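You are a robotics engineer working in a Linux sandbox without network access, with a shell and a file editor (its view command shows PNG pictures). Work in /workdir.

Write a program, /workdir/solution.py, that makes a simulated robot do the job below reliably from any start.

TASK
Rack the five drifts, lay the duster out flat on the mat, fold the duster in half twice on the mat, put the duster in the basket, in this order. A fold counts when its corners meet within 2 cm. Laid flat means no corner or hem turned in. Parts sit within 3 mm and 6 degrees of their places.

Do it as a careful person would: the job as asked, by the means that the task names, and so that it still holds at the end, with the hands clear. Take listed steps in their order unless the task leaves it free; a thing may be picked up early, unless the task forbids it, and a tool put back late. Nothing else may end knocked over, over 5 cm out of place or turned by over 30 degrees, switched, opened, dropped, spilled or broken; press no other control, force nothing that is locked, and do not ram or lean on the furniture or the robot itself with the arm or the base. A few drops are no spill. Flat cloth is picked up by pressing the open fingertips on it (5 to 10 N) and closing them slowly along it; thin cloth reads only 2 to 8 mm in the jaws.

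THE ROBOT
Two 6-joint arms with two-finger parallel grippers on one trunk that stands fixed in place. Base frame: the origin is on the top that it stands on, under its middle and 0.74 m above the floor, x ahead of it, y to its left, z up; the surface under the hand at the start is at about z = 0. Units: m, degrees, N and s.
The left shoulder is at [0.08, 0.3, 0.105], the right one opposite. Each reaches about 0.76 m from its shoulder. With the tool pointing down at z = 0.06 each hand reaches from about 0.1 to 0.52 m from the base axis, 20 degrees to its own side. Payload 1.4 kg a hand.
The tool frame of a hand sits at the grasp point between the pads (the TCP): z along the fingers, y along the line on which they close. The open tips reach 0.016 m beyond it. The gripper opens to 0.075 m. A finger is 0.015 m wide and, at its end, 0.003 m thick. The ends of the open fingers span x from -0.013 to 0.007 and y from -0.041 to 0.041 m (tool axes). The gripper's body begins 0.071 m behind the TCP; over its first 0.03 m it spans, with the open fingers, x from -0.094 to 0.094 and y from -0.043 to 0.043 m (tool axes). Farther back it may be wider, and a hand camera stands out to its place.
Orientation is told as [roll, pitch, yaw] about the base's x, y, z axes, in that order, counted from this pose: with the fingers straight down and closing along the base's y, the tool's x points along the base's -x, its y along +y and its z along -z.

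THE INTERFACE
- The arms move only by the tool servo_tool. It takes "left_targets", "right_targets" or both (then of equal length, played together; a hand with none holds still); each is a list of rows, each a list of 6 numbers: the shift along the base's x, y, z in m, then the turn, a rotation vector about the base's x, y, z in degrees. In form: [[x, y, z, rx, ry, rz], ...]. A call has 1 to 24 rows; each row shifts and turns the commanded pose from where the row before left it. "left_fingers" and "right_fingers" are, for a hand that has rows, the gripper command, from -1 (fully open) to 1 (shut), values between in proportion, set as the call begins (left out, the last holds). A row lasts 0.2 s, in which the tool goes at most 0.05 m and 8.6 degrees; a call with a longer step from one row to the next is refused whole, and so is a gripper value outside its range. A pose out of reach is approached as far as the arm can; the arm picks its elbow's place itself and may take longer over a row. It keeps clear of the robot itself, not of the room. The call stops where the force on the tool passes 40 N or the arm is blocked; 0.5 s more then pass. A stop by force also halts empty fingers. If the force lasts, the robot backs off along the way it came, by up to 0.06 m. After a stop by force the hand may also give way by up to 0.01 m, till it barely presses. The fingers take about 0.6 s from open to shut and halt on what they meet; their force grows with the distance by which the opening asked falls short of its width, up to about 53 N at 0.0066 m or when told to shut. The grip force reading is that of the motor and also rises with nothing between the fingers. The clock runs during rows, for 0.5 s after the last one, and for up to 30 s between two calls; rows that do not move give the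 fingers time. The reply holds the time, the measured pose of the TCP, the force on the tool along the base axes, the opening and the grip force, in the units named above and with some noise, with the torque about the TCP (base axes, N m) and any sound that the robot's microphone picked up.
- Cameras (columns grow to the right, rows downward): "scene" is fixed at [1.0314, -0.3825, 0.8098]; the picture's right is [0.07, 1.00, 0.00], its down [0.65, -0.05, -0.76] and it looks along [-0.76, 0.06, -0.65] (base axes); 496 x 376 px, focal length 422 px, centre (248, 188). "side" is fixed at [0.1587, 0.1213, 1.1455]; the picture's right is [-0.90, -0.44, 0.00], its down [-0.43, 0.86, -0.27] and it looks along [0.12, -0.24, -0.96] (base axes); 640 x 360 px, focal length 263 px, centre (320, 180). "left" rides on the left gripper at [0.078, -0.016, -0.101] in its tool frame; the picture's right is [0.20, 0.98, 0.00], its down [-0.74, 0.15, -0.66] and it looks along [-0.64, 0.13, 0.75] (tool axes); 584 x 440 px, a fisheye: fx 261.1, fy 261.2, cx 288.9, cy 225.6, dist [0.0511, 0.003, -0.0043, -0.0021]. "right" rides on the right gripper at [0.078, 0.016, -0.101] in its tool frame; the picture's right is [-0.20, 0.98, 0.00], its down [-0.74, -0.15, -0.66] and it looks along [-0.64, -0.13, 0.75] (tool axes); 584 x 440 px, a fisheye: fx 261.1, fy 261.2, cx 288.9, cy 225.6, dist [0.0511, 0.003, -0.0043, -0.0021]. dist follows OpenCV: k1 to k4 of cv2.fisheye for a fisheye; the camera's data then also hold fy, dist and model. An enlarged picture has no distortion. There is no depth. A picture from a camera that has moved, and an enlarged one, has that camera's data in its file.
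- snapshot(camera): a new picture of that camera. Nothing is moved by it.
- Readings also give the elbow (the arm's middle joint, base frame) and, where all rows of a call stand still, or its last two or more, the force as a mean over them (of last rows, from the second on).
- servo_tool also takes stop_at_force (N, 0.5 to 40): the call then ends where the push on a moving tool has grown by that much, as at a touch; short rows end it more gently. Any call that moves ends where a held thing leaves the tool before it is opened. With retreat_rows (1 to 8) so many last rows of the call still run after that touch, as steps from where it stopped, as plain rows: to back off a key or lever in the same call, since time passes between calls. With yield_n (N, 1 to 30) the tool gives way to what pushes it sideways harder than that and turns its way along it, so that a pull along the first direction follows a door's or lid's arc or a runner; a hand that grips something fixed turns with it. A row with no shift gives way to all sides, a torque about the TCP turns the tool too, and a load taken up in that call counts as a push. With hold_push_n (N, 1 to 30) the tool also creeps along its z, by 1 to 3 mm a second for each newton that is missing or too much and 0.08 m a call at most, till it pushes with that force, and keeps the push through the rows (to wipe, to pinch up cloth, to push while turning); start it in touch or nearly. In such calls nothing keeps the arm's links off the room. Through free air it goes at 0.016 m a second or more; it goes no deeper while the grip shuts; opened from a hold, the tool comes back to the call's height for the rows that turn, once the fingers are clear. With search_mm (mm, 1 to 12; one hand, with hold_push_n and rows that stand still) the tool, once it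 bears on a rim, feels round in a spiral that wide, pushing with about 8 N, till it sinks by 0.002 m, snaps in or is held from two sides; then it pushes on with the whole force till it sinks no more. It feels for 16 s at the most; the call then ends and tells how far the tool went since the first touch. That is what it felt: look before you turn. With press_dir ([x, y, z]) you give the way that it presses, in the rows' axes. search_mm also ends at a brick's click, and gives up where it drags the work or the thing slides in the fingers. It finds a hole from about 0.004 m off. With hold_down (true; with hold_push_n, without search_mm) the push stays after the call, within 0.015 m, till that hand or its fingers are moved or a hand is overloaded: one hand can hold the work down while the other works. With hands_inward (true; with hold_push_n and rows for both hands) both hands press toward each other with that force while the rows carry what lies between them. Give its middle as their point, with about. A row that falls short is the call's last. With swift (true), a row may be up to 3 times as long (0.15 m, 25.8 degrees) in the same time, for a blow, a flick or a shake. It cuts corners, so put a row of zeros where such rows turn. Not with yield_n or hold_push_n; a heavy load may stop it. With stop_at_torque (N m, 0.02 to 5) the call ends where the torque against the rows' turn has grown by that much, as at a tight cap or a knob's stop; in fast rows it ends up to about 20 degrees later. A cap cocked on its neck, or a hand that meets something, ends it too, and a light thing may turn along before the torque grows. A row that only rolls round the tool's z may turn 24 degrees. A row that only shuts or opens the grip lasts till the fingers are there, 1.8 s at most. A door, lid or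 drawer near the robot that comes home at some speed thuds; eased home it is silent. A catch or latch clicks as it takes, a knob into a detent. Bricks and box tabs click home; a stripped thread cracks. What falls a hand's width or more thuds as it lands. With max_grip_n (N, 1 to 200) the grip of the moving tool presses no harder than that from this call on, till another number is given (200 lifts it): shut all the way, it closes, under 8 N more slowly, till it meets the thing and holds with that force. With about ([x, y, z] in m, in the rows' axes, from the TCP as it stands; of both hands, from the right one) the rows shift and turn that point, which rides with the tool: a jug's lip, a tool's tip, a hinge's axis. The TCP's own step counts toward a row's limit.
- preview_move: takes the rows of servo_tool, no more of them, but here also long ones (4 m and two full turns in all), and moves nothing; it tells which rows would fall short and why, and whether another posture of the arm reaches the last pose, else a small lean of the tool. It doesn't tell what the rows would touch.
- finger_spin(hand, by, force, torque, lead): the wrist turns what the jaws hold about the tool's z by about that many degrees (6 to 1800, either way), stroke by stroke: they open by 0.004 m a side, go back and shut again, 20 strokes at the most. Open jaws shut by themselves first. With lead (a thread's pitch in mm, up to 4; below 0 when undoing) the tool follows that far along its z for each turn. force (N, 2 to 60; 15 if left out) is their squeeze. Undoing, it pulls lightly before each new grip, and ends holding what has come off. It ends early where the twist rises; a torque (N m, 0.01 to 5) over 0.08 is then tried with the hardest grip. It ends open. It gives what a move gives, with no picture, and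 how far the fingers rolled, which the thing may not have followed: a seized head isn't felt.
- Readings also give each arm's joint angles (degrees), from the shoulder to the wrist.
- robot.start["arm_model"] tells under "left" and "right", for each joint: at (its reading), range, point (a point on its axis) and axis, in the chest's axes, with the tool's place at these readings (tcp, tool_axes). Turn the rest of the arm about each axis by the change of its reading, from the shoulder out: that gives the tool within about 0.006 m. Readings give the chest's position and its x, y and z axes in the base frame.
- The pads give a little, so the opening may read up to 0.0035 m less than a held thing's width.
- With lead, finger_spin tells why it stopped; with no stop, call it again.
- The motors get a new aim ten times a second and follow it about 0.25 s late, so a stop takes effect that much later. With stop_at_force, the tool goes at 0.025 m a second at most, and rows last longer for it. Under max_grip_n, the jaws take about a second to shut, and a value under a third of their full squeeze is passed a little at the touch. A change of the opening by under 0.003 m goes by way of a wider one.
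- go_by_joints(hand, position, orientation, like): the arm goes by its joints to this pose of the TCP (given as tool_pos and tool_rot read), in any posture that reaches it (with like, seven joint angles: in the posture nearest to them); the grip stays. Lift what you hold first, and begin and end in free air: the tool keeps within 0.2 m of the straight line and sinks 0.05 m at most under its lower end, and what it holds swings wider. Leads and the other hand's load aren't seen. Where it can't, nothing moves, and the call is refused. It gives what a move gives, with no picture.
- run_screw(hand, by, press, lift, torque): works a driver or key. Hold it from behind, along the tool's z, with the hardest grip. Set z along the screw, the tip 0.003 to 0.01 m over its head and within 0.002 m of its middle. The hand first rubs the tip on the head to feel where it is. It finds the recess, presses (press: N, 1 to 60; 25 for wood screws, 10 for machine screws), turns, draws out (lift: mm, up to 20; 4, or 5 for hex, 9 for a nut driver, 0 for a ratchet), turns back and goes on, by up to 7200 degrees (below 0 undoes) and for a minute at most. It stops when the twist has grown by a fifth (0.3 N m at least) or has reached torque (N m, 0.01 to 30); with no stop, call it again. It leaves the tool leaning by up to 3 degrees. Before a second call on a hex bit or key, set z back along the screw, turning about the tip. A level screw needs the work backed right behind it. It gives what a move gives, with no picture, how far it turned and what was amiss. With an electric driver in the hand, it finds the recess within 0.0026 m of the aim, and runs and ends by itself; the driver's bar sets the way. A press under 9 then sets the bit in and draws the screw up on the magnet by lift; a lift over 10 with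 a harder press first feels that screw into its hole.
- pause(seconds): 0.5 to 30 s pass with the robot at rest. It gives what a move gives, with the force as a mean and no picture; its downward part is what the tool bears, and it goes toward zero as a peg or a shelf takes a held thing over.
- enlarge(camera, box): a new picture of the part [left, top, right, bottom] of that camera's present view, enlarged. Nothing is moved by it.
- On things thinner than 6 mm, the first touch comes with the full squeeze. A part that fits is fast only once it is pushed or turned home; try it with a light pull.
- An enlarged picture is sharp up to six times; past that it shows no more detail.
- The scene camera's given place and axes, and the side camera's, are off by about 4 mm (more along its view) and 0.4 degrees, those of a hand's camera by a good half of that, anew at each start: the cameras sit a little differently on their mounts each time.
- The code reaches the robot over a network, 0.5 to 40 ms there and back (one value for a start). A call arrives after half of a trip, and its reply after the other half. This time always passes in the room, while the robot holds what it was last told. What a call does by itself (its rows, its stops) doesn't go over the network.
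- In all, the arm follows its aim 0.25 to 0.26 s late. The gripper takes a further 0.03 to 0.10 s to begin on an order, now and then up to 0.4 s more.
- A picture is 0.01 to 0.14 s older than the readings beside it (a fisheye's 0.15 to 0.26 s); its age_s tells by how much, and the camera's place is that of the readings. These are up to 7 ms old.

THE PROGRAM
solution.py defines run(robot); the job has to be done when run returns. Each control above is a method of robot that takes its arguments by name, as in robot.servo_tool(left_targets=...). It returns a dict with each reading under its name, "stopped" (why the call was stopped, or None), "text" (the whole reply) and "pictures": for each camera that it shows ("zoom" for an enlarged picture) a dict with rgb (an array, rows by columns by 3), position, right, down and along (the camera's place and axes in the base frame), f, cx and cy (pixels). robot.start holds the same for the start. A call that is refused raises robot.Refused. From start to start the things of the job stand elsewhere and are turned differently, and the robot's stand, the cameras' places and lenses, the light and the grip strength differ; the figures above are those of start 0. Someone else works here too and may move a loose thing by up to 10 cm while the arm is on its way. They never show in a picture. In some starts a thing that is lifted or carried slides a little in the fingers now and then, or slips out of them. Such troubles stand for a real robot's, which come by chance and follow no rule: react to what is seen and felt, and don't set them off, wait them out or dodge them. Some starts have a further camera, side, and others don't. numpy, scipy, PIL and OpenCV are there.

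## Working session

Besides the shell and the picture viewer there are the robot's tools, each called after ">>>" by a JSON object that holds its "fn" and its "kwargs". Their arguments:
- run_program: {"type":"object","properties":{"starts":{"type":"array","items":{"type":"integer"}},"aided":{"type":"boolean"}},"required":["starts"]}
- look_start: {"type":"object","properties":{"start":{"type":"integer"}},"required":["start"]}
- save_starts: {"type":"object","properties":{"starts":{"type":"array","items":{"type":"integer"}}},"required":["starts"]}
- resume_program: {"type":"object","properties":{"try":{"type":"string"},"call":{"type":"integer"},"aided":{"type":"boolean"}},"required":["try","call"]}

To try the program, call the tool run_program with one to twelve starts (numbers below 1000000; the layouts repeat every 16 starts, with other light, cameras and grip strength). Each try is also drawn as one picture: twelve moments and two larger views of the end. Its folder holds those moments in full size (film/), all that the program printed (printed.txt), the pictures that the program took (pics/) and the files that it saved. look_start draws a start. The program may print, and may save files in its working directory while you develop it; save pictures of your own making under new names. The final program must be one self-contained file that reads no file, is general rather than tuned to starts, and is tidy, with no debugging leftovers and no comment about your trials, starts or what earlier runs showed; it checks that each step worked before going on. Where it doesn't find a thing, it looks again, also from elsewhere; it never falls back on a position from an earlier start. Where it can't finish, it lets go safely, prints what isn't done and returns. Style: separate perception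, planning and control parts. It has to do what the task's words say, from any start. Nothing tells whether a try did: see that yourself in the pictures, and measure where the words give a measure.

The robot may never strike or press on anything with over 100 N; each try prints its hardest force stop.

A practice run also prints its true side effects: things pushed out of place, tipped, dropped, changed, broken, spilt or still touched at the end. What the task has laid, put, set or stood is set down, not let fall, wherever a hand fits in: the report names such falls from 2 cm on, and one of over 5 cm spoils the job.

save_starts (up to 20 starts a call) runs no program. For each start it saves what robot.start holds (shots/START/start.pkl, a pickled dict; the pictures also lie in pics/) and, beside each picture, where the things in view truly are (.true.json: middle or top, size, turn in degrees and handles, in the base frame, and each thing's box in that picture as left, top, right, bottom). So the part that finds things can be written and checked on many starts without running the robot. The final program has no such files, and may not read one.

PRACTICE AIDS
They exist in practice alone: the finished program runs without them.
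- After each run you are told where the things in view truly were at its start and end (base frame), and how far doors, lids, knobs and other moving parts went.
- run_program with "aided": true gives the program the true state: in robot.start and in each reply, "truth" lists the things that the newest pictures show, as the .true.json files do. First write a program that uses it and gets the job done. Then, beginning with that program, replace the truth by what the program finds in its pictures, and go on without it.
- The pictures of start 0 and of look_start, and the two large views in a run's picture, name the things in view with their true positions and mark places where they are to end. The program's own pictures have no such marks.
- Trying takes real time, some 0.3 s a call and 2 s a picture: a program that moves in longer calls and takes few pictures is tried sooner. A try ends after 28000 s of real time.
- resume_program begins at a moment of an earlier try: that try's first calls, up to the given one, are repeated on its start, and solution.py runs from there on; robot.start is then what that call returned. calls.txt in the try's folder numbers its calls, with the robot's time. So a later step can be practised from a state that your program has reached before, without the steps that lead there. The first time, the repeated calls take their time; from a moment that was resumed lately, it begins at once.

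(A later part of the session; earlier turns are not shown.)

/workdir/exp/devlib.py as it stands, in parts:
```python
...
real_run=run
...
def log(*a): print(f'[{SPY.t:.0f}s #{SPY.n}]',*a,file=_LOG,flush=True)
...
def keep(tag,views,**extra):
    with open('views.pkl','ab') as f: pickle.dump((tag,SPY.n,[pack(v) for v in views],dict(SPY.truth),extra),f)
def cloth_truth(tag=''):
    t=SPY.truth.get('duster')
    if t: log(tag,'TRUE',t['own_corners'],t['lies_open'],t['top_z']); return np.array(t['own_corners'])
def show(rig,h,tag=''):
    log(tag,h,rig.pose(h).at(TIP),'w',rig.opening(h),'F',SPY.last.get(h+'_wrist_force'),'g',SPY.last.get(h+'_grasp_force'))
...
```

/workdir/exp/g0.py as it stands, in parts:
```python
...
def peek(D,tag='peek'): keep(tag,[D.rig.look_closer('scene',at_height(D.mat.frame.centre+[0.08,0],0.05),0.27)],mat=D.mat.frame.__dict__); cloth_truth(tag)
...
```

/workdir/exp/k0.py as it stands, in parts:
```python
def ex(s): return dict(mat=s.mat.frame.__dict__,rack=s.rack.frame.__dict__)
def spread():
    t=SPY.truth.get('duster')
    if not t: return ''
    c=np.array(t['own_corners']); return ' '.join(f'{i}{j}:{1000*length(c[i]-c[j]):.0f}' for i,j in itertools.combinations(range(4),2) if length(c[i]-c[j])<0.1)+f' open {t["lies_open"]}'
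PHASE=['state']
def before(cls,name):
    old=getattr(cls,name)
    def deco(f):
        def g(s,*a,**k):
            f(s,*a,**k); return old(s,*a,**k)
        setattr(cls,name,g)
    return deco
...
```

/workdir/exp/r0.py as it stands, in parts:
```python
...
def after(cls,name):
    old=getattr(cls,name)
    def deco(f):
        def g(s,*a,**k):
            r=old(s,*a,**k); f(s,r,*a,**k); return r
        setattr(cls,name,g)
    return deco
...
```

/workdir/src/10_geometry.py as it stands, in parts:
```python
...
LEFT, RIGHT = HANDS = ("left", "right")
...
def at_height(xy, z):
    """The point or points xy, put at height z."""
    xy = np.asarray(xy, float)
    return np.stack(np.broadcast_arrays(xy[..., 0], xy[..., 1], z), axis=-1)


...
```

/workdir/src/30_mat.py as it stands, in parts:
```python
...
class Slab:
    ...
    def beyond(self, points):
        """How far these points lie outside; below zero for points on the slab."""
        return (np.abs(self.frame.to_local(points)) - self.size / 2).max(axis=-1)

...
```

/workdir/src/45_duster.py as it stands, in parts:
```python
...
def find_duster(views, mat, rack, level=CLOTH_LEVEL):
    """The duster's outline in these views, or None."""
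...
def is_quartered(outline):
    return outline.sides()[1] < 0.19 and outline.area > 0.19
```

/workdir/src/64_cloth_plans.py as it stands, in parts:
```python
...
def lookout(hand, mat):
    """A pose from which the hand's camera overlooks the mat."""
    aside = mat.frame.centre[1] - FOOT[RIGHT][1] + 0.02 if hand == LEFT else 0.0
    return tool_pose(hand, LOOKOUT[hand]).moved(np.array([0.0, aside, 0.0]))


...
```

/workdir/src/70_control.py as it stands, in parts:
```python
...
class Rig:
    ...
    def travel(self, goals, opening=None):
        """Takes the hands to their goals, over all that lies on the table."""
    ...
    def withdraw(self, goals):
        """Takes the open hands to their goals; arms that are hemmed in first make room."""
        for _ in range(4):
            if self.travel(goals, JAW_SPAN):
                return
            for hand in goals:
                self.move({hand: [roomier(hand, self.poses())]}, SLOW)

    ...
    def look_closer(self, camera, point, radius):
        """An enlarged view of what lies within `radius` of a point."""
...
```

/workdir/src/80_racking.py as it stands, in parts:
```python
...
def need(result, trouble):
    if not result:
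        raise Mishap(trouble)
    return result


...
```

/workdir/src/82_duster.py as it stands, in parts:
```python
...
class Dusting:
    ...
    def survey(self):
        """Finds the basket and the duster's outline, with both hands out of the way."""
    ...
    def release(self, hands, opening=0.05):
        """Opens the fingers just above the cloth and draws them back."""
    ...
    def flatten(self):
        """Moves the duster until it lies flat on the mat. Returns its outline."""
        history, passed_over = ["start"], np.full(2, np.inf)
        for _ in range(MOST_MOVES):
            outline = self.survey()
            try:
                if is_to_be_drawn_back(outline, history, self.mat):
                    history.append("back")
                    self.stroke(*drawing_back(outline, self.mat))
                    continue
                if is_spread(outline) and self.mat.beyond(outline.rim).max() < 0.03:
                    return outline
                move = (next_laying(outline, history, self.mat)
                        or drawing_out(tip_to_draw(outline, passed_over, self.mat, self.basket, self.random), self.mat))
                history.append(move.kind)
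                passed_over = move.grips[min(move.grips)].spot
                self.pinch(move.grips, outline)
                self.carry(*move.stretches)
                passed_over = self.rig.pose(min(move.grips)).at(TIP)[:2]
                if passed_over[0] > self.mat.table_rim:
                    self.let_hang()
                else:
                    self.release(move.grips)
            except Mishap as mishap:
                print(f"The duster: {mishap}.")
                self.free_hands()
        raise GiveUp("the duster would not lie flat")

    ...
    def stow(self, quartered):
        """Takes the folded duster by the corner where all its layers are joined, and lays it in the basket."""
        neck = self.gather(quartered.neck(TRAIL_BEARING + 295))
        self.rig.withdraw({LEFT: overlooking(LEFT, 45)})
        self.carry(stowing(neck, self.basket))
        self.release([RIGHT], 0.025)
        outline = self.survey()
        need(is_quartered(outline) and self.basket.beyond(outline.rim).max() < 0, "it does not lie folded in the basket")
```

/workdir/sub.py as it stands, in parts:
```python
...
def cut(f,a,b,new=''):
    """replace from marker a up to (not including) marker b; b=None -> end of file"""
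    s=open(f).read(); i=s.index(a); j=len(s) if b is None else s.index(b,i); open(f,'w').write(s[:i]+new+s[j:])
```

```bash
cd /workdir && ./show 4 380
```

```text
054_start102
[608s #7] STATE TRUE [[0.248, -0.342, 0.161], [0.243, -0.336, 0.14], [0.429, -0.291, 0.008], [0.416, -0.301, 0.004]] 0.34 0.166
[608s #7]   area 0.35 [178.9, 211.5] 01:22 23:17 open 0.34
[608s #7] [410.1, -293.0]
[619s #12]  right [ 0.408 -0.291  0.019] w 0.0024 F [-4.2, 2.0, 0.5] g 55.5
[619s #13] peek TRUE [[0.426, -0.298, 0.025], [0.417, -0.292, 0.006], [0.43, -0.288, 0.004], [0.416, -0.302, 0.004]] 0.25 0.046
[636s #22] STATE TRUE [[0.431, -0.3, 0.023], [0.415, -0.297, 0.007], [0.43, -0.29, 0.008], [0.416, -0.302, 0.004]] 0.26 0.039
[636s #22]   area 0.26 [166.2, 166.4] 01:23 02:18 03:24 12:17 13:6 23:19 open 0.26
[656s #37] STATE TRUE [[0.436, -0.303, 0.009], [0.415, -0.308, 0.004], [0.431, -0.29, 0.007], [0.416, -0.302, 0.004]] 0.27 0.025
[656s #37]   area 0.27 [166.2, 167.5] 01:22 02:14 03:21 12:24 13:6 23:19 open 0.27
[656s #39] PHASE stow 01:22 02:14 03:21 12:24 13:6 23:19 open 0.27
[680s #53]   shut {'right': (0.0024, 55.2)}
[680s #53] GATHER [254.4, -220.3] [254.3, -218.6]
[680s #53]  right [ 0.254 -0.221  0.043] w 0.0024 F [-0.7, 1.0, -1.4] g 55.2
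[680s #54]  TRUE [[0.43, -0.295, 0.006], [0.411, -0.303, 0.004], [0.425, -0.283, 0.004], [0.412, -0.298, 0.004]] 0.22 0.068
[710s #67] STATE TRUE [[0.184, 0.116, 0.022], [0.185, 0.117, 0.011], [0.2, 0.116, 0.008], [0.189, 0.133, 0.005]] 0.25 0.044
[710s #67]   area 0.24 [165.0, 171.0] 01:11 02:21 03:25 12:15 13:18 23:20 open 0.25
[717s #75] STATE TRUE [[0.184, 0.116, 0.022], [0.185, 0.117, 0.011], [0.2, 0.116, 0.008], [0.189, 0.133, 0.005]] 0.25 0.044
[717s #75]   area 0.32 [168.0, 208.5] 01:11 02:21 03:25 12:15 13:18 23:20 open 0.25
[717s #77] SAY Not it does not lie folded in the basket
```

View /workdir/my/m.png

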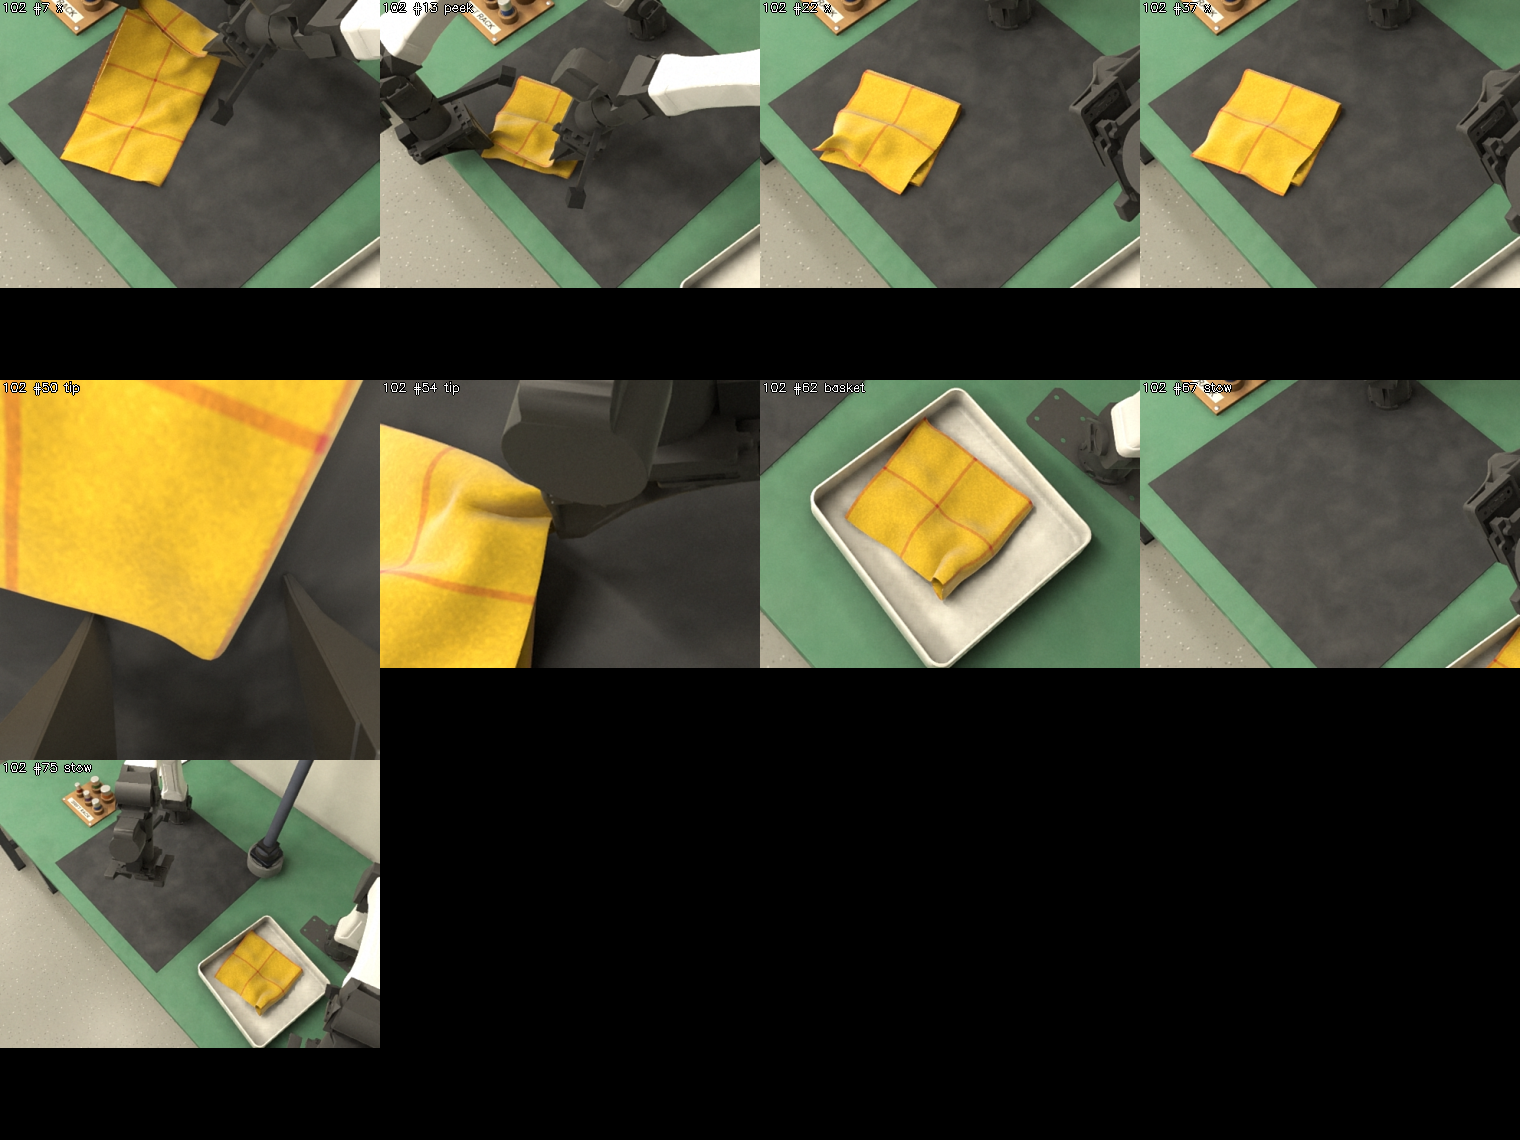

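```bash
cd /workdir; grep -n "def overlooking" -A8 src/*.py; grep -n "def search_for" -A22 src/*.py; grep -n "class Basket" -A40 src/30_mat.py; for r in 034 035 050 052 053; do for d in runs/${r}_*; do echo $d; grep -E "TRUE|PHASE|GATHER" $d/log.txt | cut -c1-150 | tail -12; done; done
```

```text
src/62_drift_plans.py:98:def overlooking(hand, towards):
src/62_drift_plans.py-99-    """A pose from which the hand's camera overlooks the table at this bearing from the arm's foot."""
src/62_drift_plans.py-100-    return within_reach(hand, Pose(at_height(FOOT[hand] + 0.33 * heading(towards), 0.2), attitude(towards, 20.0)))
src/62_drift_plans.py-101-
src/62_drift_plans.py-102-
src/62_drift_plans.py-103-def clamped(loose):
src/62_drift_plans.py-104-    """A drift, given in tool axes, as it sits once the jaws have shut on it."""
src/62_drift_plans.py-105-    return Drift(loose.index, loose.centre * [1, 0, 1], unit(loose.axis * [1, 0, 1]))
src/80_racking.py:22:def search_for(rig, kind, middle, reach, bearings):
src/80_racking.py-23-    """Finds a slab within `reach` of a place, moving the right arm to look from elsewhere; ties the rig to it."""
src/80_racking.py-24-    rig.tie_to(None)
src/80_racking.py-25-    chart = Chart.around(middle, reach, np.clip(kind.size.max() / 80, 0.003, 0.005))
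src/80_racking.py-26-    for towards in bearings:
src/80_racking.py-27-        rig.travel({RIGHT: overlooking(RIGHT, towards)}, opening=JAW_SPAN)
src/80_racking.py-28-        for camera in [*rig.fixed, RIGHT]:
src/80_racking.py-29-            view = rig.look(camera) if camera in HANDS else rig.look_closer(camera, at_height(middle, 0.0), reach)
src/80_racking.py-30-            slab = find_slab(kind, view, chart)
src/80_racking.py-31-            if slab:
src/80_racking.py-32-                rig.tie_to(slab)
src/80_racking.py-33-                return slab
src/80_racking.py-34-    raise GiveUp(f"the {kind.__name__.lower()} was not found")
src/80_racking.py-35-
src/80_racking.py-36-
src/80_racking.py-37-class Racking:
src/80_racking.py-38-    """Puts each drift in the tube of its width, with the right hand."""
src/80_racking.py-39-
src/80_racking.py-40-    def __init__(self, rig, rack):
src/80_racking.py-41-        self.rig, self.rack = rig, rack
src/80_racking.py-42-        self.drifts = {}
src/80_racking.py-43-        self.held = None
src/80_racking.py-44-
77:class Basket(Slab):
78-    size, top = np.array([0.23, 0.23]), 0.04
79-    has_colour = staticmethod(is_white)
80-
81-
82-class Rack(Slab):
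83-    """A wooden plate with a tube for each drift."""
84-    size, top, period = np.array([0.136, 0.156]), 0.0078, 360
85-    has_colour = staticmethod(is_wood)
86-    SOCKETS = np.array([[0.012, -0.048], [0.012, 0.0], [0.012, 0.048], [-0.04, -0.028], [-0.04, 0.028]])
87-    BORES = DRIFT_WIDTHS / 2 + 0.0003
88-    BORE_TOP, LIP, WALL = 0.024, 0.026, 0.005
89-
90-    def __init__(self, frame):
91-        super().__init__(frame)
92-        self.filled = np.zeros(len(self.SOCKETS), bool)
93-
94-    def socket(self, index):
95-        return self.frame.to_base(self.SOCKETS[index])
96-
97-    def edge_marks(self, view, search):
98-        marks = super().edge_marks(view, search)
99-        if search > FINE_SEARCH or self.filled.all():
100-            return marks
101-        return tuple(map(np.concatenate, zip(marks, self.bore_marks(view))))
102-
103-    def bore_marks(self, view):
104-        """Marks like those of the edge, where the dark bores of the empty tubes meet their bright lips."""
105-        empty = np.repeat(np.flatnonzero(~self.filled), 20)
106-        normals = heading(18.0 * np.arange(len(empty)))
107-        points = at_height(self.socket(empty) + column(self.BORES[empty]) * normals, self.BORE_TOP)
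108-        offsets, outward = np.arange(-0.004, 0.004, 0.0002), at_height(normals, 0.0)
109-        rgb, shown = view.look_up(points[:, None] + column(offsets) * outward[:, None])
110-        rise = ndimage.gaussian_filter1d(np.log(rgb[..., 0] + 5.0), 2.5, axis=1, order=1)
111-        offset, strength = peak_offsets(rise * is_wood(rgb), offsets)
112-        sight = view.position - points
113-        good = (strength > 0.03) & shown.all(axis=1) & (dot(sight, outward) < 0.8 * sight[:, 2])
114-        return view.project(points + column(offset) * outward)[good], points[good], normals[good]
115-
116-
117-def rectangle_rim(frame, size, count=24):
runs/034_start65
[592s #44] STATE TRUE [[0.386, -0.11, 0.006], [0.407, -0.114, 0.006], [0.399, -0.427, 0.009], [0.402, -0.41, 0.004]] 0.5 0.037
[592s #44] GATHER [378.1, -114.0]
[607s #56] STATE TRUE [[0.384, -0.169, 0.071], [0.38, -0.175, 0.092], [0.418, -0.406, 0.009], [0.402, -0.41, 0.004]] 0.41 0.092
[617s #62] STATE TRUE [[0.248, -0.357, 0.142], [0.239, -0.353, 0.163], [0.402, -0.245, 0.004], [0.388, -0.23, 0.01]] 0.34 0.163
[630s #66] GATHER [364.6, -229.3]
[648s #82] STATE TRUE [[0.346, -0.23, 0.09], [0.339, -0.226, 0.104], [0.344, -0.231, 0.064], [0.329, -0.224, 0.069]] 0.18 0.115
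[658s #90] STATE TRUE [[0.395, -0.244, 0.026], [0.394, -0.247, 0.033], [0.379, -0.26, 0.004], [0.371, -0.245, 0.011]] 0.23 0.049
[658s #92] PHASE stow 01:8 02:32 03:28 12:35 13:32 23:18 open 0.23
[664s #94] GATHER [345.6, -229.3]
[677s #108] STATE TRUE [[0.337, -0.235, 0.082], [0.34, -0.236, 0.105], [0.334, -0.237, 0.073], [0.318, -0.23, 0.089]] 0.15 0.116
[703s #119] STATE TRUE [[0.162, 0.191, 0.013], [0.155, 0.194, 0.029], [0.17, 0.198, 0.005], [0.181, 0.183, 0.02]] 0.22 0.051
[710s #127] STATE TRUE [[0.162, 0.191, 0.013], [0.155, 0.194, 0.029], [0.17, 0.198, 0.005], [0.181, 0.183, 0.02]] 0.22 0.051
runs/035_start65
[660s #8] STATE TRUE [[0.395, -0.244, 0.026], [0.394, -0.247, 0.033], [0.379, -0.26, 0.004], [0.371, -0.245, 0.011]] 0.23 0.049
[672s #22] STATE TRUE [[0.4, -0.231, 0.004], [0.4, -0.247, 0.009], [0.382, -0.262, 0.004], [0.376, -0.242, 0.007]] 0.25 0.039
[681s #34] STATE TRUE [[0.4, -0.231, 0.004], [0.403, -0.247, 0.007], [0.382, -0.262, 0.004], [0.376, -0.243, 0.007]] 0.25 0.037
[692s #47] STATE TRUE [[0.406, -0.212, 0.004], [0.409, -0.236, 0.008], [0.384, -0.259, 0.004], [0.382, -0.231, 0.004]] 0.25 0.038
runs/050_start102
[541s #8] STATE TRUE [[0.445, -0.101, 0.004], [0.127, -0.115, 0.004], [0.144, -0.428, 0.009], [0.459, -0.415, 0.002]] 1.0 0.01
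[541s #10] PHASE fold  open 1.0
[575s #34] STATE TRUE [[0.422, -0.106, 0.009], [0.422, -0.107, 0.004], [0.417, -0.426, 0.004], [0.418, -0.422, 0.011]] 0.49 0.022
[579s #40] STATE TRUE [[0.419, -0.103, 0.009], [0.42, -0.106, 0.004], [0.416, -0.423, 0.004], [0.417, -0.418, 0.012]] 0.5 0.023
[579s #40] PHASE fold_again 01:6 23:9 open 0.5
[587s #43] GATHER [405.9, -126.5]
[601s #57] STATE TRUE [[0.403, -0.156, 0.069], [0.419, -0.105, 0.004], [0.416, -0.422, 0.004], [0.432, -0.389, 0.004]] 0.48 0.076
[622s #75] STATE TRUE [[0.402, -0.158, 0.083], [0.402, -0.16, 0.075], [0.431, -0.399, 0.005], [0.441, -0.371, 0.003]] 0.41 0.083
[631s #81] STATE TRUE [[0.261, -0.348, 0.152], [0.258, -0.347, 0.145], [0.42, -0.255, 0.012], [0.391, -0.285, 0.004]] 0.33 0.152
[640s #90] STATE TRUE [[0.428, -0.266, 0.036], [0.424, -0.267, 0.029], [0.42, -0.253, 0.012], [0.391, -0.285, 0.004]] 0.24 0.048
[650s #99] STATE TRUE [[0.431, -0.255, 0.02], [0.434, -0.244, 0.006], [0.419, -0.239, 0.008], [0.391, -0.285, 0.004]] 0.25 0.042
[670s #114] STATE TRUE [[0.434, -0.251, 0.013], [0.436, -0.24, 0.003], [0.42, -0.238, 0.005], [0.391, -0.285, 0.004]] 0.26 0.041
runs/052_start102
[579s #7] STATE TRUE [[0.419, -0.103, 0.009], [0.42, -0.106, 0.004], [0.416, -0.423, 0.004], [0.417, -0.418, 0.012]] 0.5 0.024
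[579s #9] PHASE fold_again 01:6 23:9 open 0.5
[588s #12] GATHER [405.7, -129.0]
[602s #26] STATE TRUE [[0.404, -0.159, 0.076], [0.409, -0.162, 0.052], [0.435, -0.392, 0.004], [0.433, -0.39, 0.01]] 0.42 0.082
[612s #32] STATE TRUE [[0.26, -0.35, 0.148], [0.265, -0.349, 0.118], [0.432, -0.271, 0.007], [0.394, -0.299, 0.004]] 0.31 0.149
runs/053_start102
[579s #7] STATE TRUE [[0.419, -0.103, 0.009], [0.42, -0.106, 0.004], [0.416, -0.423, 0.004], [0.417, -0.418, 0.012]] 0.5 0.024
[579s #9] PHASE fold_again 01:6 23:9 open 0.5
[599s #23] GATHER [406.6, -128.3] [405.5, -121.9]
[599s #24]  TRUE [[0.414, -0.11, 0.04], [0.409, -0.115, 0.021], [0.418, -0.419, 0.004], [0.419, -0.414, 0.009]] 0.48 0.051
[608s #30] STATE TRUE [[0.248, -0.342, 0.161], [0.243, -0.336, 0.14], [0.429, -0.291, 0.008], [0.416, -0.301, 0.004]] 0.34 0.166
[617s #39] STATE TRUE [[0.417, -0.292, 0.031], [0.407, -0.286, 0.012], [0.429, -0.291, 0.009], [0.416, -0.302, 0.004]] 0.26 0.05
[621s #47] STATE TRUE [[0.418, -0.291, 0.031], [0.407, -0.285, 0.012], [0.429, -0.291, 0.009], [0.416, -0.302, 0.004]] 0.26 0.047
[631s #56] STATE TRUE [[0.422, -0.297, 0.031], [0.407, -0.295, 0.007], [0.429, -0.291, 0.009], [0.416, -0.302, 0.004]] 0.26 0.034
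[651s #71] STATE TRUE [[0.424, -0.296, 0.01], [0.404, -0.299, 0.008], [0.429, -0.291, 0.009], [0.416, -0.302, 0.004]] 0.26 0.023
```

```bash
cd /workdir && grep -n "MOST_" exp/*.py; python3 - <<'F'
from sub import *
cut('src/82_duster.py','''        self.release([RIGHT], 0.025)
        outline = self.survey()''','''it does not lie folded in the basket")''','''XXX''') if 0 else None
s=open('src/82_duster.py').read()
a=s.index("        outline = self.survey()\n        need(is_quartered(outline) and self.basket")
s=s[:a]+'''        self.rig.withdraw({RIGHT: lookout(RIGHT, self.mat)})
        views = (self.rig.look_closer(camera, at_height(self.basket.frame.centre, 0.0), 0.17) for camera in (*self.rig.fixed, RIGHT))
        outlines = filter(None, (find_duster([view], self.mat, self.rack, 0.015) for view in views))
        need(any(is_quartered(outline) and self.basket.beyond(outline.rim).max() < 0.01 for outline in outlines),
             "it does not lie folded in the basket")
'''
s=s.replace("self.mat.beyond(outline.rim).max() < 0.03:","self.mat.beyond(outline.rim).max() < 0.035:")
open('src/82_duster.py','w').write(s)
F
cat sub.py; cat seq.py; cat > exp/m1.py <<'F'
MOST_ATTEMPTS, MOST_MOVES = 1, 18
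def main(robot): real_run(robot)
@before(Dusting,'release')
def _(s,hands,*a):
    if PHASE[0]=='fold_again' and LEFT in hands: peek(s); show(s.rig,RIGHT); show(s.rig,LEFT)
@after(Dusting,'release')
def _(s,r,*a):
    if PHASE[0]=='stow':
        s.rig.travel({RIGHT:lookout(RIGHT,s.mat)}); keep('basket',[s.rig.look_closer(c,at_height(s.basket.frame.centre,0.0),0.17) for c in ('scene',RIGHT)],**ex(s)); cloth_truth('BASKET'); log(spread())
F
./mk r0 g0 k0 m1 && timeout 500 python3 fake.py 3 | tail -5
```

```text
exp/f2.py:1:MOST_MOVES=7
exp/m0.py:1:MOST_ATTEMPTS,MOST_MOVES=1,16
def sub(f,a,b):
    s=open(f).read(); assert s.count(a)==1,(f,s.count(a),a); open(f,'w').write(s.replace(a,b))
def cut(f,a,b,new=''):
    """replace from marker a up to (not including) marker b; b=None -> end of file"""
    s=open(f).read(); i=s.index(a); j=len(s) if b is None else s.index(b,i); open(f,'w').write(s[:i]+new+s[j:])
import re,glob,sys
for r in sorted(glob.glob(f'/workdir/runs/{sys.argv[1]}_*')):
    out=[]
    for l in open(r+'/log.txt'):
        if m:=re.search(r'MOVED (\w+)',l): out.append({'tip':'K','diagonal':'D','edge':'E','rim':'R','hem':'S'}.get(m[1],m[1]))
        elif m:=re.search(r'area .* open ([\d.]+)',l): out.append(str(round(100*float(m[1]))))
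        elif m:=re.search(r'SAY The duster: (.*)\.',l): out.append('<'+m[1][:22]+'>')
        elif 'STROKED' in l: out.append('b')
        elif 'SPREAD True' in l: out.append('*')
        elif m:=re.search(r'PHASE (\w+)',l): out.append('['+m[1]+']')
        elif m:=re.search(r'\[(\d+)s.*RACKED',l): out.append('t'+m[1])
    print(r[-7:],' '.join(out))
Not done: racking the drifts and folding the duster and putting it in the basket (not all the drifts would go in).
real 72 cpu 72
```

>>> {"fn": "run_program", "kwargs": {"starts": [106,107,108,109,110,111,112,113,114,115,116,117], "aided": true}}

```text
start 106: the program ran to its end; ended at 945 s after 651 calls; force stops 1, the hardest at 40 N; side effects: none; picture: runs/055_start106/film.png
truly, at the start (base frame, m): red bearing drift middle [0.448, -0.59, 0.025], turned -13.0 degrees; purple bearing drift middle [0.331, -0.599, 0.025], turned 35.0 degrees; blue bearing drift middle [0.282, -0.725, 0.025], turned -172.0 degrees; green bearing drift middle [0.322, -0.54, 0.025], turned 99.0 degrees; orange bearing drift middle [0.421, -0.654, 0.025], turned 47.0 degrees; duster middle [0.21, -0.313, 0.023], its own corners [[0.149, -0.327, 0.005], [0.118, -0.255, 0.009], [0.226, -0.354, 0.048], [0.298, -0.379, 0.004]], 23% lying open; mat top [0.22, -0.3, 0.003], turned 90.0 degrees; cloth basket top [0.304, 0.116, 0.004], turned 77.0 degrees; basket middle [0.304, 0.116, 0.02], turned 77.0 degrees; clipboard middle [-0.105, -0.72, 0.009], turned 176.0 degrees
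truly, at the end (base frame, m): red bearing drift middle [0.227, -0.683, 0.033], turned -37.0 degrees; purple bearing drift middle [0.227, -0.635, 0.033], turned 20.0 degrees; blue bearing drift middle [0.227, -0.587, 0.033], turned -174.0 degrees; green bearing drift middle [0.175, -0.663, 0.033], turned 31.0 degrees; orange bearing drift middle [0.175, -0.607, 0.033], turned 17.0 degrees; duster middle [0.416, -0.269, -0.023], its own corners [[0.487, -0.388, -0.151], [0.325, -0.428, 0.004], [0.258, -0.144, 0.009], [0.486, -0.113, -0.081]], 63% lying open; mat top [0.22, -0.3, 0.003], turned 90.0 degrees; cloth basket top [0.304, 0.116, 0.004], turned 77.0 degrees; basket middle [0.304, 0.116, 0.02], turned 77.0 degrees
Not done: folding the duster and putting it in the basket (the duster would not lie flat).
real 1110 cpu 63

start 107: the program ran to its end; ended at 997 s after 739 calls; force stops 0; side effects: none; picture: runs/055_start107/film.png
truly, at the start (base frame, m): red bearing drift middle [0.42, -0.56, 0.025], turned -47.0 degrees; purple bearing drift middle [0.298, -0.74, 0.025], turned -6.0 degrees; blue bearing drift middle [0.316, -0.566, 0.025], turned -155.0 degrees; green bearing drift middle [0.371, -0.598, 0.025], turned 57.0 degrees; orange bearing drift middle [0.255, -0.798, 0.025], turned 53.0 degrees; duster middle [0.265, -0.317, 0.025], its own corners [[0.241, -0.38, 0.004], [0.163, -0.333, 0.006], [0.313, -0.314, 0.06], [0.337, -0.383, 0.004]], 21% lying open; mat top [0.22, -0.3, 0.003], turned 90.0 degrees; cloth basket top [0.289, 0.095, 0.004], turned 95.0 degrees; clipboard middle [-0.105, -0.72, 0.009], turned 176.0 degrees; basket middle [0.289, 0.095, 0.02], turned 95.0 degrees
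truly, at the end (base frame, m): red bearing drift middle [0.227, -0.683, 0.033], turned -160.0 degrees; purple bearing drift middle [0.227, -0.635, 0.033], turned -11.0 degrees; blue bearing drift middle [0.227, -0.587, 0.033], turned -164.0 degrees; green bearing drift middle [0.175, -0.663, 0.033], turned 23.0 degrees; orange bearing drift middle [0.175, -0.607, 0.033], turned 75.0 degrees; duster middle [0.292, 0.089, 0.014], its own corners [[0.267, 0.006, 0.006], [0.239, 0.004, 0.008], [0.251, -0.02, 0.027], [0.234, 0.005, 0.009]], 27% lying open; mat top [0.22, -0.3, 0.003], turned 90.0 degrees; cloth basket top [0.289, 0.095, 0.004], turned 95.0 degrees
Done: the drifts are racked and the folded duster lies in the basket.
real 1207 cpu 72

start 108: the program ran to its end; ended at 870 s after 580 calls; force stops 0; side effects: none; picture: runs/055_start108/film.png
truly, at the start (base frame, m): red bearing drift middle [0.376, -0.644, 0.025], turned -73.0 degrees; purple bearing drift middle [0.321, -0.573, 0.025], turned -1.0 degrees; blue bearing drift middle [0.424, -0.529, 0.025], turned 56.0 degrees; green bearing drift middle [0.321, -0.679, 0.025], turned -110.0 degrees; orange bearing drift middle [0.365, -0.491, 0.025], turned -39.0 degrees; duster middle [0.256, -0.183, 0.028], its own corners [[0.224, -0.23, 0.004], [0.162, -0.176, 0.007], [0.288, -0.205, 0.061], [0.322, -0.246, 0.004]], 18% lying open; mat top [0.22, -0.2, 0.003], turned 90.0 degrees; cloth basket top [0.308, 0.207, 0.004], turned 91.0 degrees; basket middle [0.308, 0.207, 0.02], turned 91.0 degrees; clipboard middle [-0.105, -0.62, 0.009], turned 176.0 degrees
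truly, at the end (base frame, m): red bearing drift middle [0.227, -0.583, 0.033], turned -81.0 degrees; purple bearing drift middle [0.227, -0.535, 0.033], turned -5.0 degrees; blue bearing drift middle [0.227, -0.487, 0.033], turned 55.0 degrees; green bearing drift middle [0.175, -0.563, 0.033], turned -124.0 degrees; orange bearing drift middle [0.175, -0.507, 0.033], turned -70.0 degrees; duster middle [0.302, -0.276, 0.004], its own corners [[0.154, -0.107, 0.004], [0.467, -0.13, 0.001], [0.446, -0.441, 0.001], [0.135, -0.419, 0.004]], 98% lying open; mat top [0.22, -0.2, 0.003], turned 90.0 degrees; cloth basket top [0.308, 0.207, 0.004], turned 91.0 degrees; basket middle [0.308, 0.207, 0.02], turned 91.0 degrees; clipboard middle [-0.105, -0.62, 0.009], turned 176.0 degrees
Not done: folding the duster and putting it in the basket (the duster would not lie flat).
real 1056 cpu 57

start 109: the program ran to its end; ended at 838 s after 559 calls; force stops 0; side effects: none; picture: runs/055_start109/film.png
truly, at the start (base frame, m): red bearing drift middle [0.354, -0.624, 0.025], turned 160.0 degrees; purple bearing drift middle [0.26, -0.84, 0.025], turned 168.0 degrees; blue bearing drift middle [0.406, -0.551, 0.025], turned -128.0 degrees; green bearing drift middle [0.391, -0.76, 0.025], turned 11.0 degrees; orange bearing drift middle [0.344, -0.836, 0.025], turned -136.0 degrees; duster middle [0.3, -0.301, 0.023], its own corners [[0.257, -0.351, 0.004], [0.2, -0.288, 0.007], [0.382, -0.311, 0.004], [0.365, -0.356, 0.006]], 21% lying open; mat top [0.22, -0.3, 0.003], turned 90.0 degrees; cloth basket top [0.285, 0.118, 0.004], turned 52.0 degrees; basket middle [0.285, 0.118, 0.02], turned 52.0 degrees
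truly, at the end (base frame, m): red bearing drift middle [0.227, -0.683, 0.033], turned 141.0 degrees; purple bearing drift middle [0.227, -0.635, 0.033], turned -179.0 degrees; blue bearing drift middle [0.227, -0.587, 0.033], turned -146.0 degrees; green bearing drift middle [0.175, -0.663, 0.033], turned -4.0 degrees; orange bearing drift middle [0.175, -0.607, 0.033], turned -151.0 degrees; duster middle [0.3, -0.28, 0.004], its own corners [[0.136, -0.432, 0.014], [0.449, -0.441, 0.001], [0.462, -0.128, 0.001], [0.146, -0.119, 0.004]], 100% lying open; mat top [0.22, -0.3, 0.003], turned 90.0 degrees; cloth basket top [0.285, 0.118, 0.004], turned 52.0 degrees; basket middle [0.285, 0.118, 0.02], turned 52.0 degrees; clipboard middle [-0.105, -0.72, 0.009], turned 176.0 degrees
Not done: folding the duster and putting it in the basket (the duster would not lie flat).
real 908 cpu 55

start 110: the program ran to its end; ended at 738 s after 522 calls; force stops 0; side effects: none; picture: runs/055_start110/film.png
truly, at the start (base frame, m): red bearing drift middle [0.308, -0.616, 0.025], turned 38.0 degrees; purple bearing drift middle [0.416, -0.674, 0.025], turned -29.0 degrees; blue bearing drift middle [0.393, -0.52, 0.025], turned -152.0 degrees; green bearing drift middle [0.255, -0.71, 0.025], turned 17.0 degrees; orange bearing drift middle [0.345, -0.49, 0.025], turned 84.0 degrees; duster middle [0.292, -0.185, 0.027], its own corners [[0.247, -0.233, 0.004], [0.2, -0.158, 0.004], [0.343, -0.204, 0.055], [0.34, -0.279, 0.004]], 19% lying open; mat top [0.22, -0.2, 0.003], turned 90.0 degrees; cloth basket top [0.302, 0.218, 0.004], turned 92.0 degrees; basket middle [0.302, 0.218, 0.02], turned 92.0 degrees; clipboard middle [-0.105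, -0.62, 0.009], turned 176.0 degrees
truly, at the end (base frame, m): red bearing drift middle [0.227, -0.583, 0.033], turned 27.0 degrees; purple bearing drift middle [0.227, -0.535, 0.033], turned -34.0 degrees; blue bearing drift middle [0.227, -0.487, 0.033], turned -174.0 degrees; green bearing drift middle [0.175, -0.563, 0.033], turned -17.0 degrees; orange bearing drift middle [0.175, -0.507, 0.033], turned 83.0 degrees; duster middle [0.344, -0.241, 0.005], its own corners [[0.265, -0.168, 0.005], [0.206, -0.402, 0.005], [0.484, -0.365, -0.041], [0.468, -0.073, 0.001]], 78% lying open; mat top [0.22, -0.2, 0.003], turned 90.0 degrees; cloth basket top [0.302, 0.218, 0.004], turned 92.0 degrees; basket middle [0.302, 0.218, 0.02], turned 92.0 degrees
Not done: folding the duster and putting it in the basket (the duster would not lie flat).
real 805 cpu 60

start 111: the program ran to its end; ended at 950 s after 661 calls; force stops 0; side effects: none; picture: runs/055_start111/film.png
truly, at the start (base frame, m): red bearing drift middle [0.397, -0.666, 0.025], turned 101.0 degrees; purple bearing drift middle [0.378, -0.489, 0.025], turned 42.0 degrees; blue bearing drift middle [0.294, -0.614, 0.025], turned -58.0 degrees; green bearing drift middle [0.365, -0.537, 0.025], turned -135.0 degrees; orange bearing drift middle [0.309, -0.472, 0.025], turned -15.0 degrees; duster middle [0.257, -0.18, 0.025], its own corners [[0.209, -0.22, 0.004], [0.164, -0.146, 0.008], [0.278, -0.186, 0.063], [0.264, -0.273, 0.004]], 20% lying open; mat top [0.22, -0.2, 0.003], turned 90.0 degrees; cloth basket top [0.25, 0.217, 0.004], turned 89.0 degrees; basket middle [0.25, 0.217, 0.02], turned 89.0 degrees; clipboard middle [-0.105, -0.62, 0.009], turned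 176.0 degrees
truly, at the end (base frame, m): red bearing drift middle [0.227, -0.583, 0.033], turned 92.0 degrees; purple bearing drift middle [0.227, -0.535, 0.033], turned 19.0 degrees; blue bearing drift middle [0.227, -0.487, 0.033], turned -61.0 degrees; green bearing drift middle [0.175, -0.563, 0.033], turned -155.0 degrees; orange bearing drift middle [0.175, -0.507, 0.033], turned -40.0 degrees; duster middle [0.258, 0.215, 0.011], its own corners [[0.206, 0.131, 0.007], [0.214, 0.127, 0.007], [0.224, 0.116, 0.019], [0.211, 0.117, 0.017]], 26% lying open; mat top [0.22, -0.2, 0.003], turned 90.0 degrees; cloth basket top [0.25, 0.217, 0.004], turned 89.0 degrees; basket middle [0.25, 0.217, 0.02], turned 89.0 degrees
Done: the drifts are racked and the folded duster lies in the basket.
real 1207 cpu 67

start 112: the program ran to its end; ended at 817 s after 558 calls; force stops 0; side effects: none; picture: runs/055_start112/film.png
truly, at the start (base frame, m): red bearing drift middle [0.374, -0.584, 0.025], turned 97.0 degrees; purple bearing drift middle [0.332, -0.723, 0.025], turned -88.0 degrees; blue bearing drift middle [0.398, -0.682, 0.025], turned 71.0 degrees; green bearing drift middle [0.266, -0.802, 0.025], turned 97.0 degrees; orange bearing drift middle [0.333, -0.641, 0.025], turned 67.0 degrees; duster middle [0.264, -0.317, 0.024], its own corners [[0.204, -0.342, 0.004], [0.159, -0.279, 0.004], [0.282, -0.331, 0.051], [0.293, -0.395, 0.004]], 20% lying open; mat top [0.22, -0.3, 0.003], turned 90.0 degrees; cloth basket top [0.241, 0.1, 0.004], turned 77.0 degrees; clipboard middle [-0.105, -0.72, 0.009], turned 176.0 degrees; basket middle [0.241, 0.1, 0.02], turned 77.0 degrees
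truly, at the end (base frame, m): red bearing drift middle [0.227, -0.683, 0.033], turned 137.0 degrees; purple bearing drift middle [0.227, -0.635, 0.033], turned -92.0 degrees; blue bearing drift middle [0.227, -0.587, 0.033], turned 64.0 degrees; green bearing drift middle [0.175, -0.663, 0.033], turned 108.0 degrees; orange bearing drift middle [0.175, -0.607, 0.033], turned 47.0 degrees; duster middle [0.258, -0.278, 0.005], its own corners [[0.145, -0.119, 0.004], [0.126, -0.392, 0.036], [0.408, -0.437, 0.015], [0.415, -0.125, 0.004]], 90% lying open; mat top [0.22, -0.3, 0.003], turned 90.0 degrees; cloth basket top [0.241, 0.1, 0.004], turned 77.0 degrees; basket middle [0.241, 0.1, 0.02], turned 77.0 degrees; clipboard middle [-0.105, -0.72, 0.009], turned 176.0 degrees
Not done: folding the duster and putting it in the basket (the duster would not lie flat).
real 919 cpu 55

start 113: the program ran to its end; ended at 818 s after 571 calls; force stops 0; side effects: none; picture: runs/055_start113/film.png
truly, at the start (base frame, m): red bearing drift middle [0.152, -0.767, 0.025], turned -18.0 degrees; purple bearing drift middle [0.293, -0.684, 0.025], turned -36.0 degrees; blue bearing drift middle [0.386, -0.652, 0.025], turned -118.0 degrees; green bearing drift middle [0.416, -0.795, 0.025], turned 64.0 degrees; orange bearing drift middle [0.275, -0.807, 0.025], turned 154.0 degrees; duster middle [0.312, -0.309, 0.023], its own corners [[0.254, -0.363, 0.004], [0.213, -0.281, 0.007], [0.404, -0.32, 0.004], [0.34, -0.403, 0.004]], 23% lying open; mat top [0.22, -0.3, 0.003], turned 90.0 degrees; cloth basket top [0.254, 0.107, 0.004], turned 85.0 degrees; basket middle [0.254, 0.107, 0.02], turned 85.0 degrees
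truly, at the end (base frame, m): red bearing drift middle [0.227, -0.683, 0.033], turned -3.0 degrees; purple bearing drift middle [0.227, -0.635, 0.033], turned -41.0 degrees; blue bearing drift middle [0.227, -0.587, 0.033], turned -128.0 degrees; green bearing drift middle [0.175, -0.663, 0.033], turned 44.0 degrees; orange bearing drift middle [0.175, -0.607, 0.033], turned 155.0 degrees; duster middle [0.29, -0.29, 0.004], its own corners [[0.139, -0.126, 0.004], [0.453, -0.143, 0.003], [0.44, -0.456, 0.002], [0.131, -0.439, 0.004]], 100% lying open; mat top [0.22, -0.3, 0.003], turned 90.0 degrees; cloth basket top [0.254, 0.107, 0.004], turned 85.0 degrees; basket middle [0.254, 0.107, 0.02], turned 85.0 degrees; clipboard middle [-0.105, -0.72, 0.009], turned 176.0 degrees
Not done: folding the duster and putting it in the basket (the duster would not lie flat).
real 819 cpu 54

start 114: the program ran to its end; ended at 826 s after 581 calls; force stops 0; side effects: none; picture: runs/055_start114/film.png
truly, at the start (base frame, m): red bearing drift middle [0.355, -0.641, 0.025], turned 169.0 degrees; purple bearing drift middle [0.279, -0.804, 0.025], turned -100.0 degrees; blue bearing drift middle [0.417, -0.64, 0.025], turned -56.0 degrees; green bearing drift middle [0.401, -0.736, 0.025], turned -115.0 degrees; orange bearing drift middle [0.352, -0.593, 0.025], turned -52.0 degrees; duster middle [0.257, -0.333, 0.027], its own corners [[0.227, -0.379, 0.005], [0.162, -0.323, 0.005], [0.284, -0.336, 0.065], [0.33, -0.383, 0.004]], 20% lying open; mat top [0.22, -0.3, 0.003], turned 90.0 degrees; cloth basket top [0.294, 0.088, 0.004], turned 102.0 degrees; basket middle [0.294, 0.088, 0.02], turned 102.0 degrees; clipboard middle [-0.105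, -0.72, 0.009], turned 176.0 degrees
truly, at the end (base frame, m): red bearing drift middle [0.227, -0.683, 0.033], turned 154.0 degrees; purple bearing drift middle [0.227, -0.635, 0.033], turned -95.0 degrees; blue bearing drift middle [0.227, -0.587, 0.033], turned -76.0 degrees; green bearing drift middle [0.175, -0.663, 0.033], turned -140.0 degrees; orange bearing drift middle [0.175, -0.607, 0.033], turned -82.0 degrees; duster middle [0.386, -0.29, -0.003], its own corners [[0.275, -0.453, 0.006], [0.472, -0.411, -0.082], [0.476, -0.115, -0.053], [0.279, -0.169, 0.007]], 63% lying open; mat top [0.22, -0.3, 0.003], turned 90.0 degrees; cloth basket top [0.294, 0.088, 0.004], turned 102.0 degrees; basket middle [0.294, 0.088, 0.02], turned 102.0 degrees
Not done: folding the duster and putting it in the basket (the duster would not lie flat).
real 883 cpu 59

start 115: the program ran to its end; ended at 727 s after 518 calls; force stops 0; side effects: none; picture: runs/055_start115/film.png
truly, at the start (base frame, m): red bearing drift middle [0.142, -0.749, 0.025], turned 68.0 degrees; purple bearing drift middle [0.263, -0.545, 0.025], turned 133.0 degrees; blue bearing drift middle [0.328, -0.695, 0.025], turned 106.0 degrees; green bearing drift middle [0.339, -0.584, 0.025], turned 28.0 degrees; orange bearing drift middle [0.39, -0.81, 0.025], turned 121.0 degrees; duster middle [0.247, -0.269, 0.029], its own corners [[0.202, -0.308, 0.004], [0.167, -0.231, 0.004], [0.257, -0.293, 0.075], [0.284, -0.364, 0.004]], 19% lying open; mat top [0.22, -0.3, 0.003], turned 90.0 degrees; cloth basket top [0.209, 0.075, 0.004], turned 82.0 degrees; basket middle [0.209, 0.075, 0.02], turned 82.0 degrees
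truly, at the end (base frame, m): red bearing drift middle [0.227, -0.683, 0.033], turned 77.0 degrees; purple bearing drift middle [0.227, -0.635, 0.033], turned 118.0 degrees; blue bearing drift middle [0.227, -0.587, 0.033], turned 107.0 degrees; green bearing drift middle [0.175, -0.663, 0.033], turned -12.0 degrees; orange bearing drift middle [0.176, -0.609, 0.039], turned 120.0 degrees; duster middle [0.286, -0.324, 0.011], its own corners [[0.306, -0.406, 0.004], [0.34, -0.524, 0.005], [0.294, -0.366, 0.006], [0.248, -0.12, 0.019]], 54% lying open; mat top [0.22, -0.3, 0.003], turned 90.0 degrees; cloth basket top [0.209, 0.075, 0.004], turned 82.0 degrees; basket middle [0.209, 0.075, 0.02], turned 82.0 degrees
Not done: folding the duster and putting it in the basket (the duster would not lie flat).
real 797 cpu 52

start 116: the program ran to its end; ended at 860 s after 575 calls; force stops 1, the hardest at 40 N; side effects: none; picture: runs/055_start116/film.png
truly, at the start (base frame, m): red bearing drift middle [0.337, -0.773, 0.025], turned 100.0 degrees; purple bearing drift middle [0.346, -0.63, 0.025], turned 178.0 degrees; blue bearing drift middle [0.218, -0.753, 0.025], turned -60.0 degrees; green bearing drift middle [0.292, -0.538, 0.025], turned 98.0 degrees; orange bearing drift middle [0.405, -0.636, 0.025], turned 157.0 degrees; duster middle [0.253, -0.253, 0.022], its own corners [[0.199, -0.311, 0.004], [0.143, -0.248, 0.004], [0.315, -0.22, 0.004], [0.318, -0.32, 0.008]], 25% lying open; mat top [0.22, -0.3, 0.003], turned 90.0 degrees; cloth basket top [0.266, 0.083, 0.004], turned 102.0 degrees; clipboard middle [-0.105, -0.72, 0.009], turned 176.0 degrees; basket middle [0.266, 0.083, 0.02], turned 102.0 degrees
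truly, at the end (base frame, m): red bearing drift middle [0.227, -0.683, 0.033], turned 96.0 degrees; purple bearing drift middle [0.227, -0.635, 0.033], turned 152.0 degrees; blue bearing drift middle [0.227, -0.587, 0.033], turned -50.0 degrees; green bearing drift middle [0.175, -0.663, 0.033], turned 76.0 degrees; orange bearing drift middle [0.175, -0.607, 0.033], turned 146.0 degrees; duster middle [0.3, -0.28, 0.005], its own corners [[0.463, -0.427, 0.007], [0.148, -0.441, 0.005], [0.168, -0.144, 0.004], [0.45, -0.143, 0.001]], 95% lying open; mat top [0.22, -0.3, 0.003], turned 90.0 degrees; cloth basket top [0.266, 0.083, 0.004], turned 102.0 degrees; basket middle [0.266, 0.083, 0.02], turned 102.0 degrees; clipboard middle [-0.105, -0.72, 0.009], turned 176.0 degrees
Not done: folding the duster and putting it in the basket (the duster would not lie flat).
real 1034 cpu 57

start 117: the program ran to its end; ended at 847 s after 590 calls; force stops 0; side effects: none; picture: runs/055_start117/film.png
truly, at the start (base frame, m): red bearing drift middle [0.303, -0.796, 0.025], turned 114.0 degrees; purple bearing drift middle [0.31, -0.596, 0.025], turned 24.0 degrees; blue bearing drift middle [0.359, -0.728, 0.025], turned 174.0 degrees; green bearing drift middle [0.236, -0.771, 0.025], turned -70.0 degrees; orange bearing drift middle [0.414, -0.582, 0.025], turned -89.0 degrees; duster middle [0.223, -0.235, 0.024], its own corners [[0.18, -0.305, 0.004], [0.126, -0.223, 0.006], [0.292, -0.244, 0.032], [0.317, -0.277, 0.02]], 20% lying open; mat top [0.22, -0.3, 0.003], turned 90.0 degrees; cloth basket top [0.271, 0.073, 0.004], turned 88.0 degrees; basket middle [0.271, 0.073, 0.02], turned 88.0 degrees
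truly, at the end (base frame, m): red bearing drift middle [0.227, -0.683, 0.033], turned 108.0 degrees; purple bearing drift middle [0.227, -0.635, 0.033], turned 9.0 degrees; blue bearing drift middle [0.227, -0.587, 0.033], turned 175.0 degrees; green bearing drift middle [0.175, -0.663, 0.033], turned -66.0 degrees; orange bearing drift middle [0.175, -0.607, 0.033], turned -118.0 degrees; duster middle [0.285, -0.291, 0.006], its own corners [[0.186, -0.187, 0.004], [0.443, -0.142, 0.001], [0.431, -0.451, 0.009], [0.135, -0.425, 0.01]], 88% lying open; mat top [0.22, -0.3, 0.003], turned 90.0 degrees; cloth basket top [0.271, 0.072, 0.004], turned 88.0 degrees; basket middle [0.271, 0.072, 0.02], turned 88.0 degrees; clipboard middle [-0.105, -0.72, 0.009], turned 176.0 degrees
Not done: folding the duster and putting it in the basket (the duster would not lie flat).
real 919 cpu 58
```

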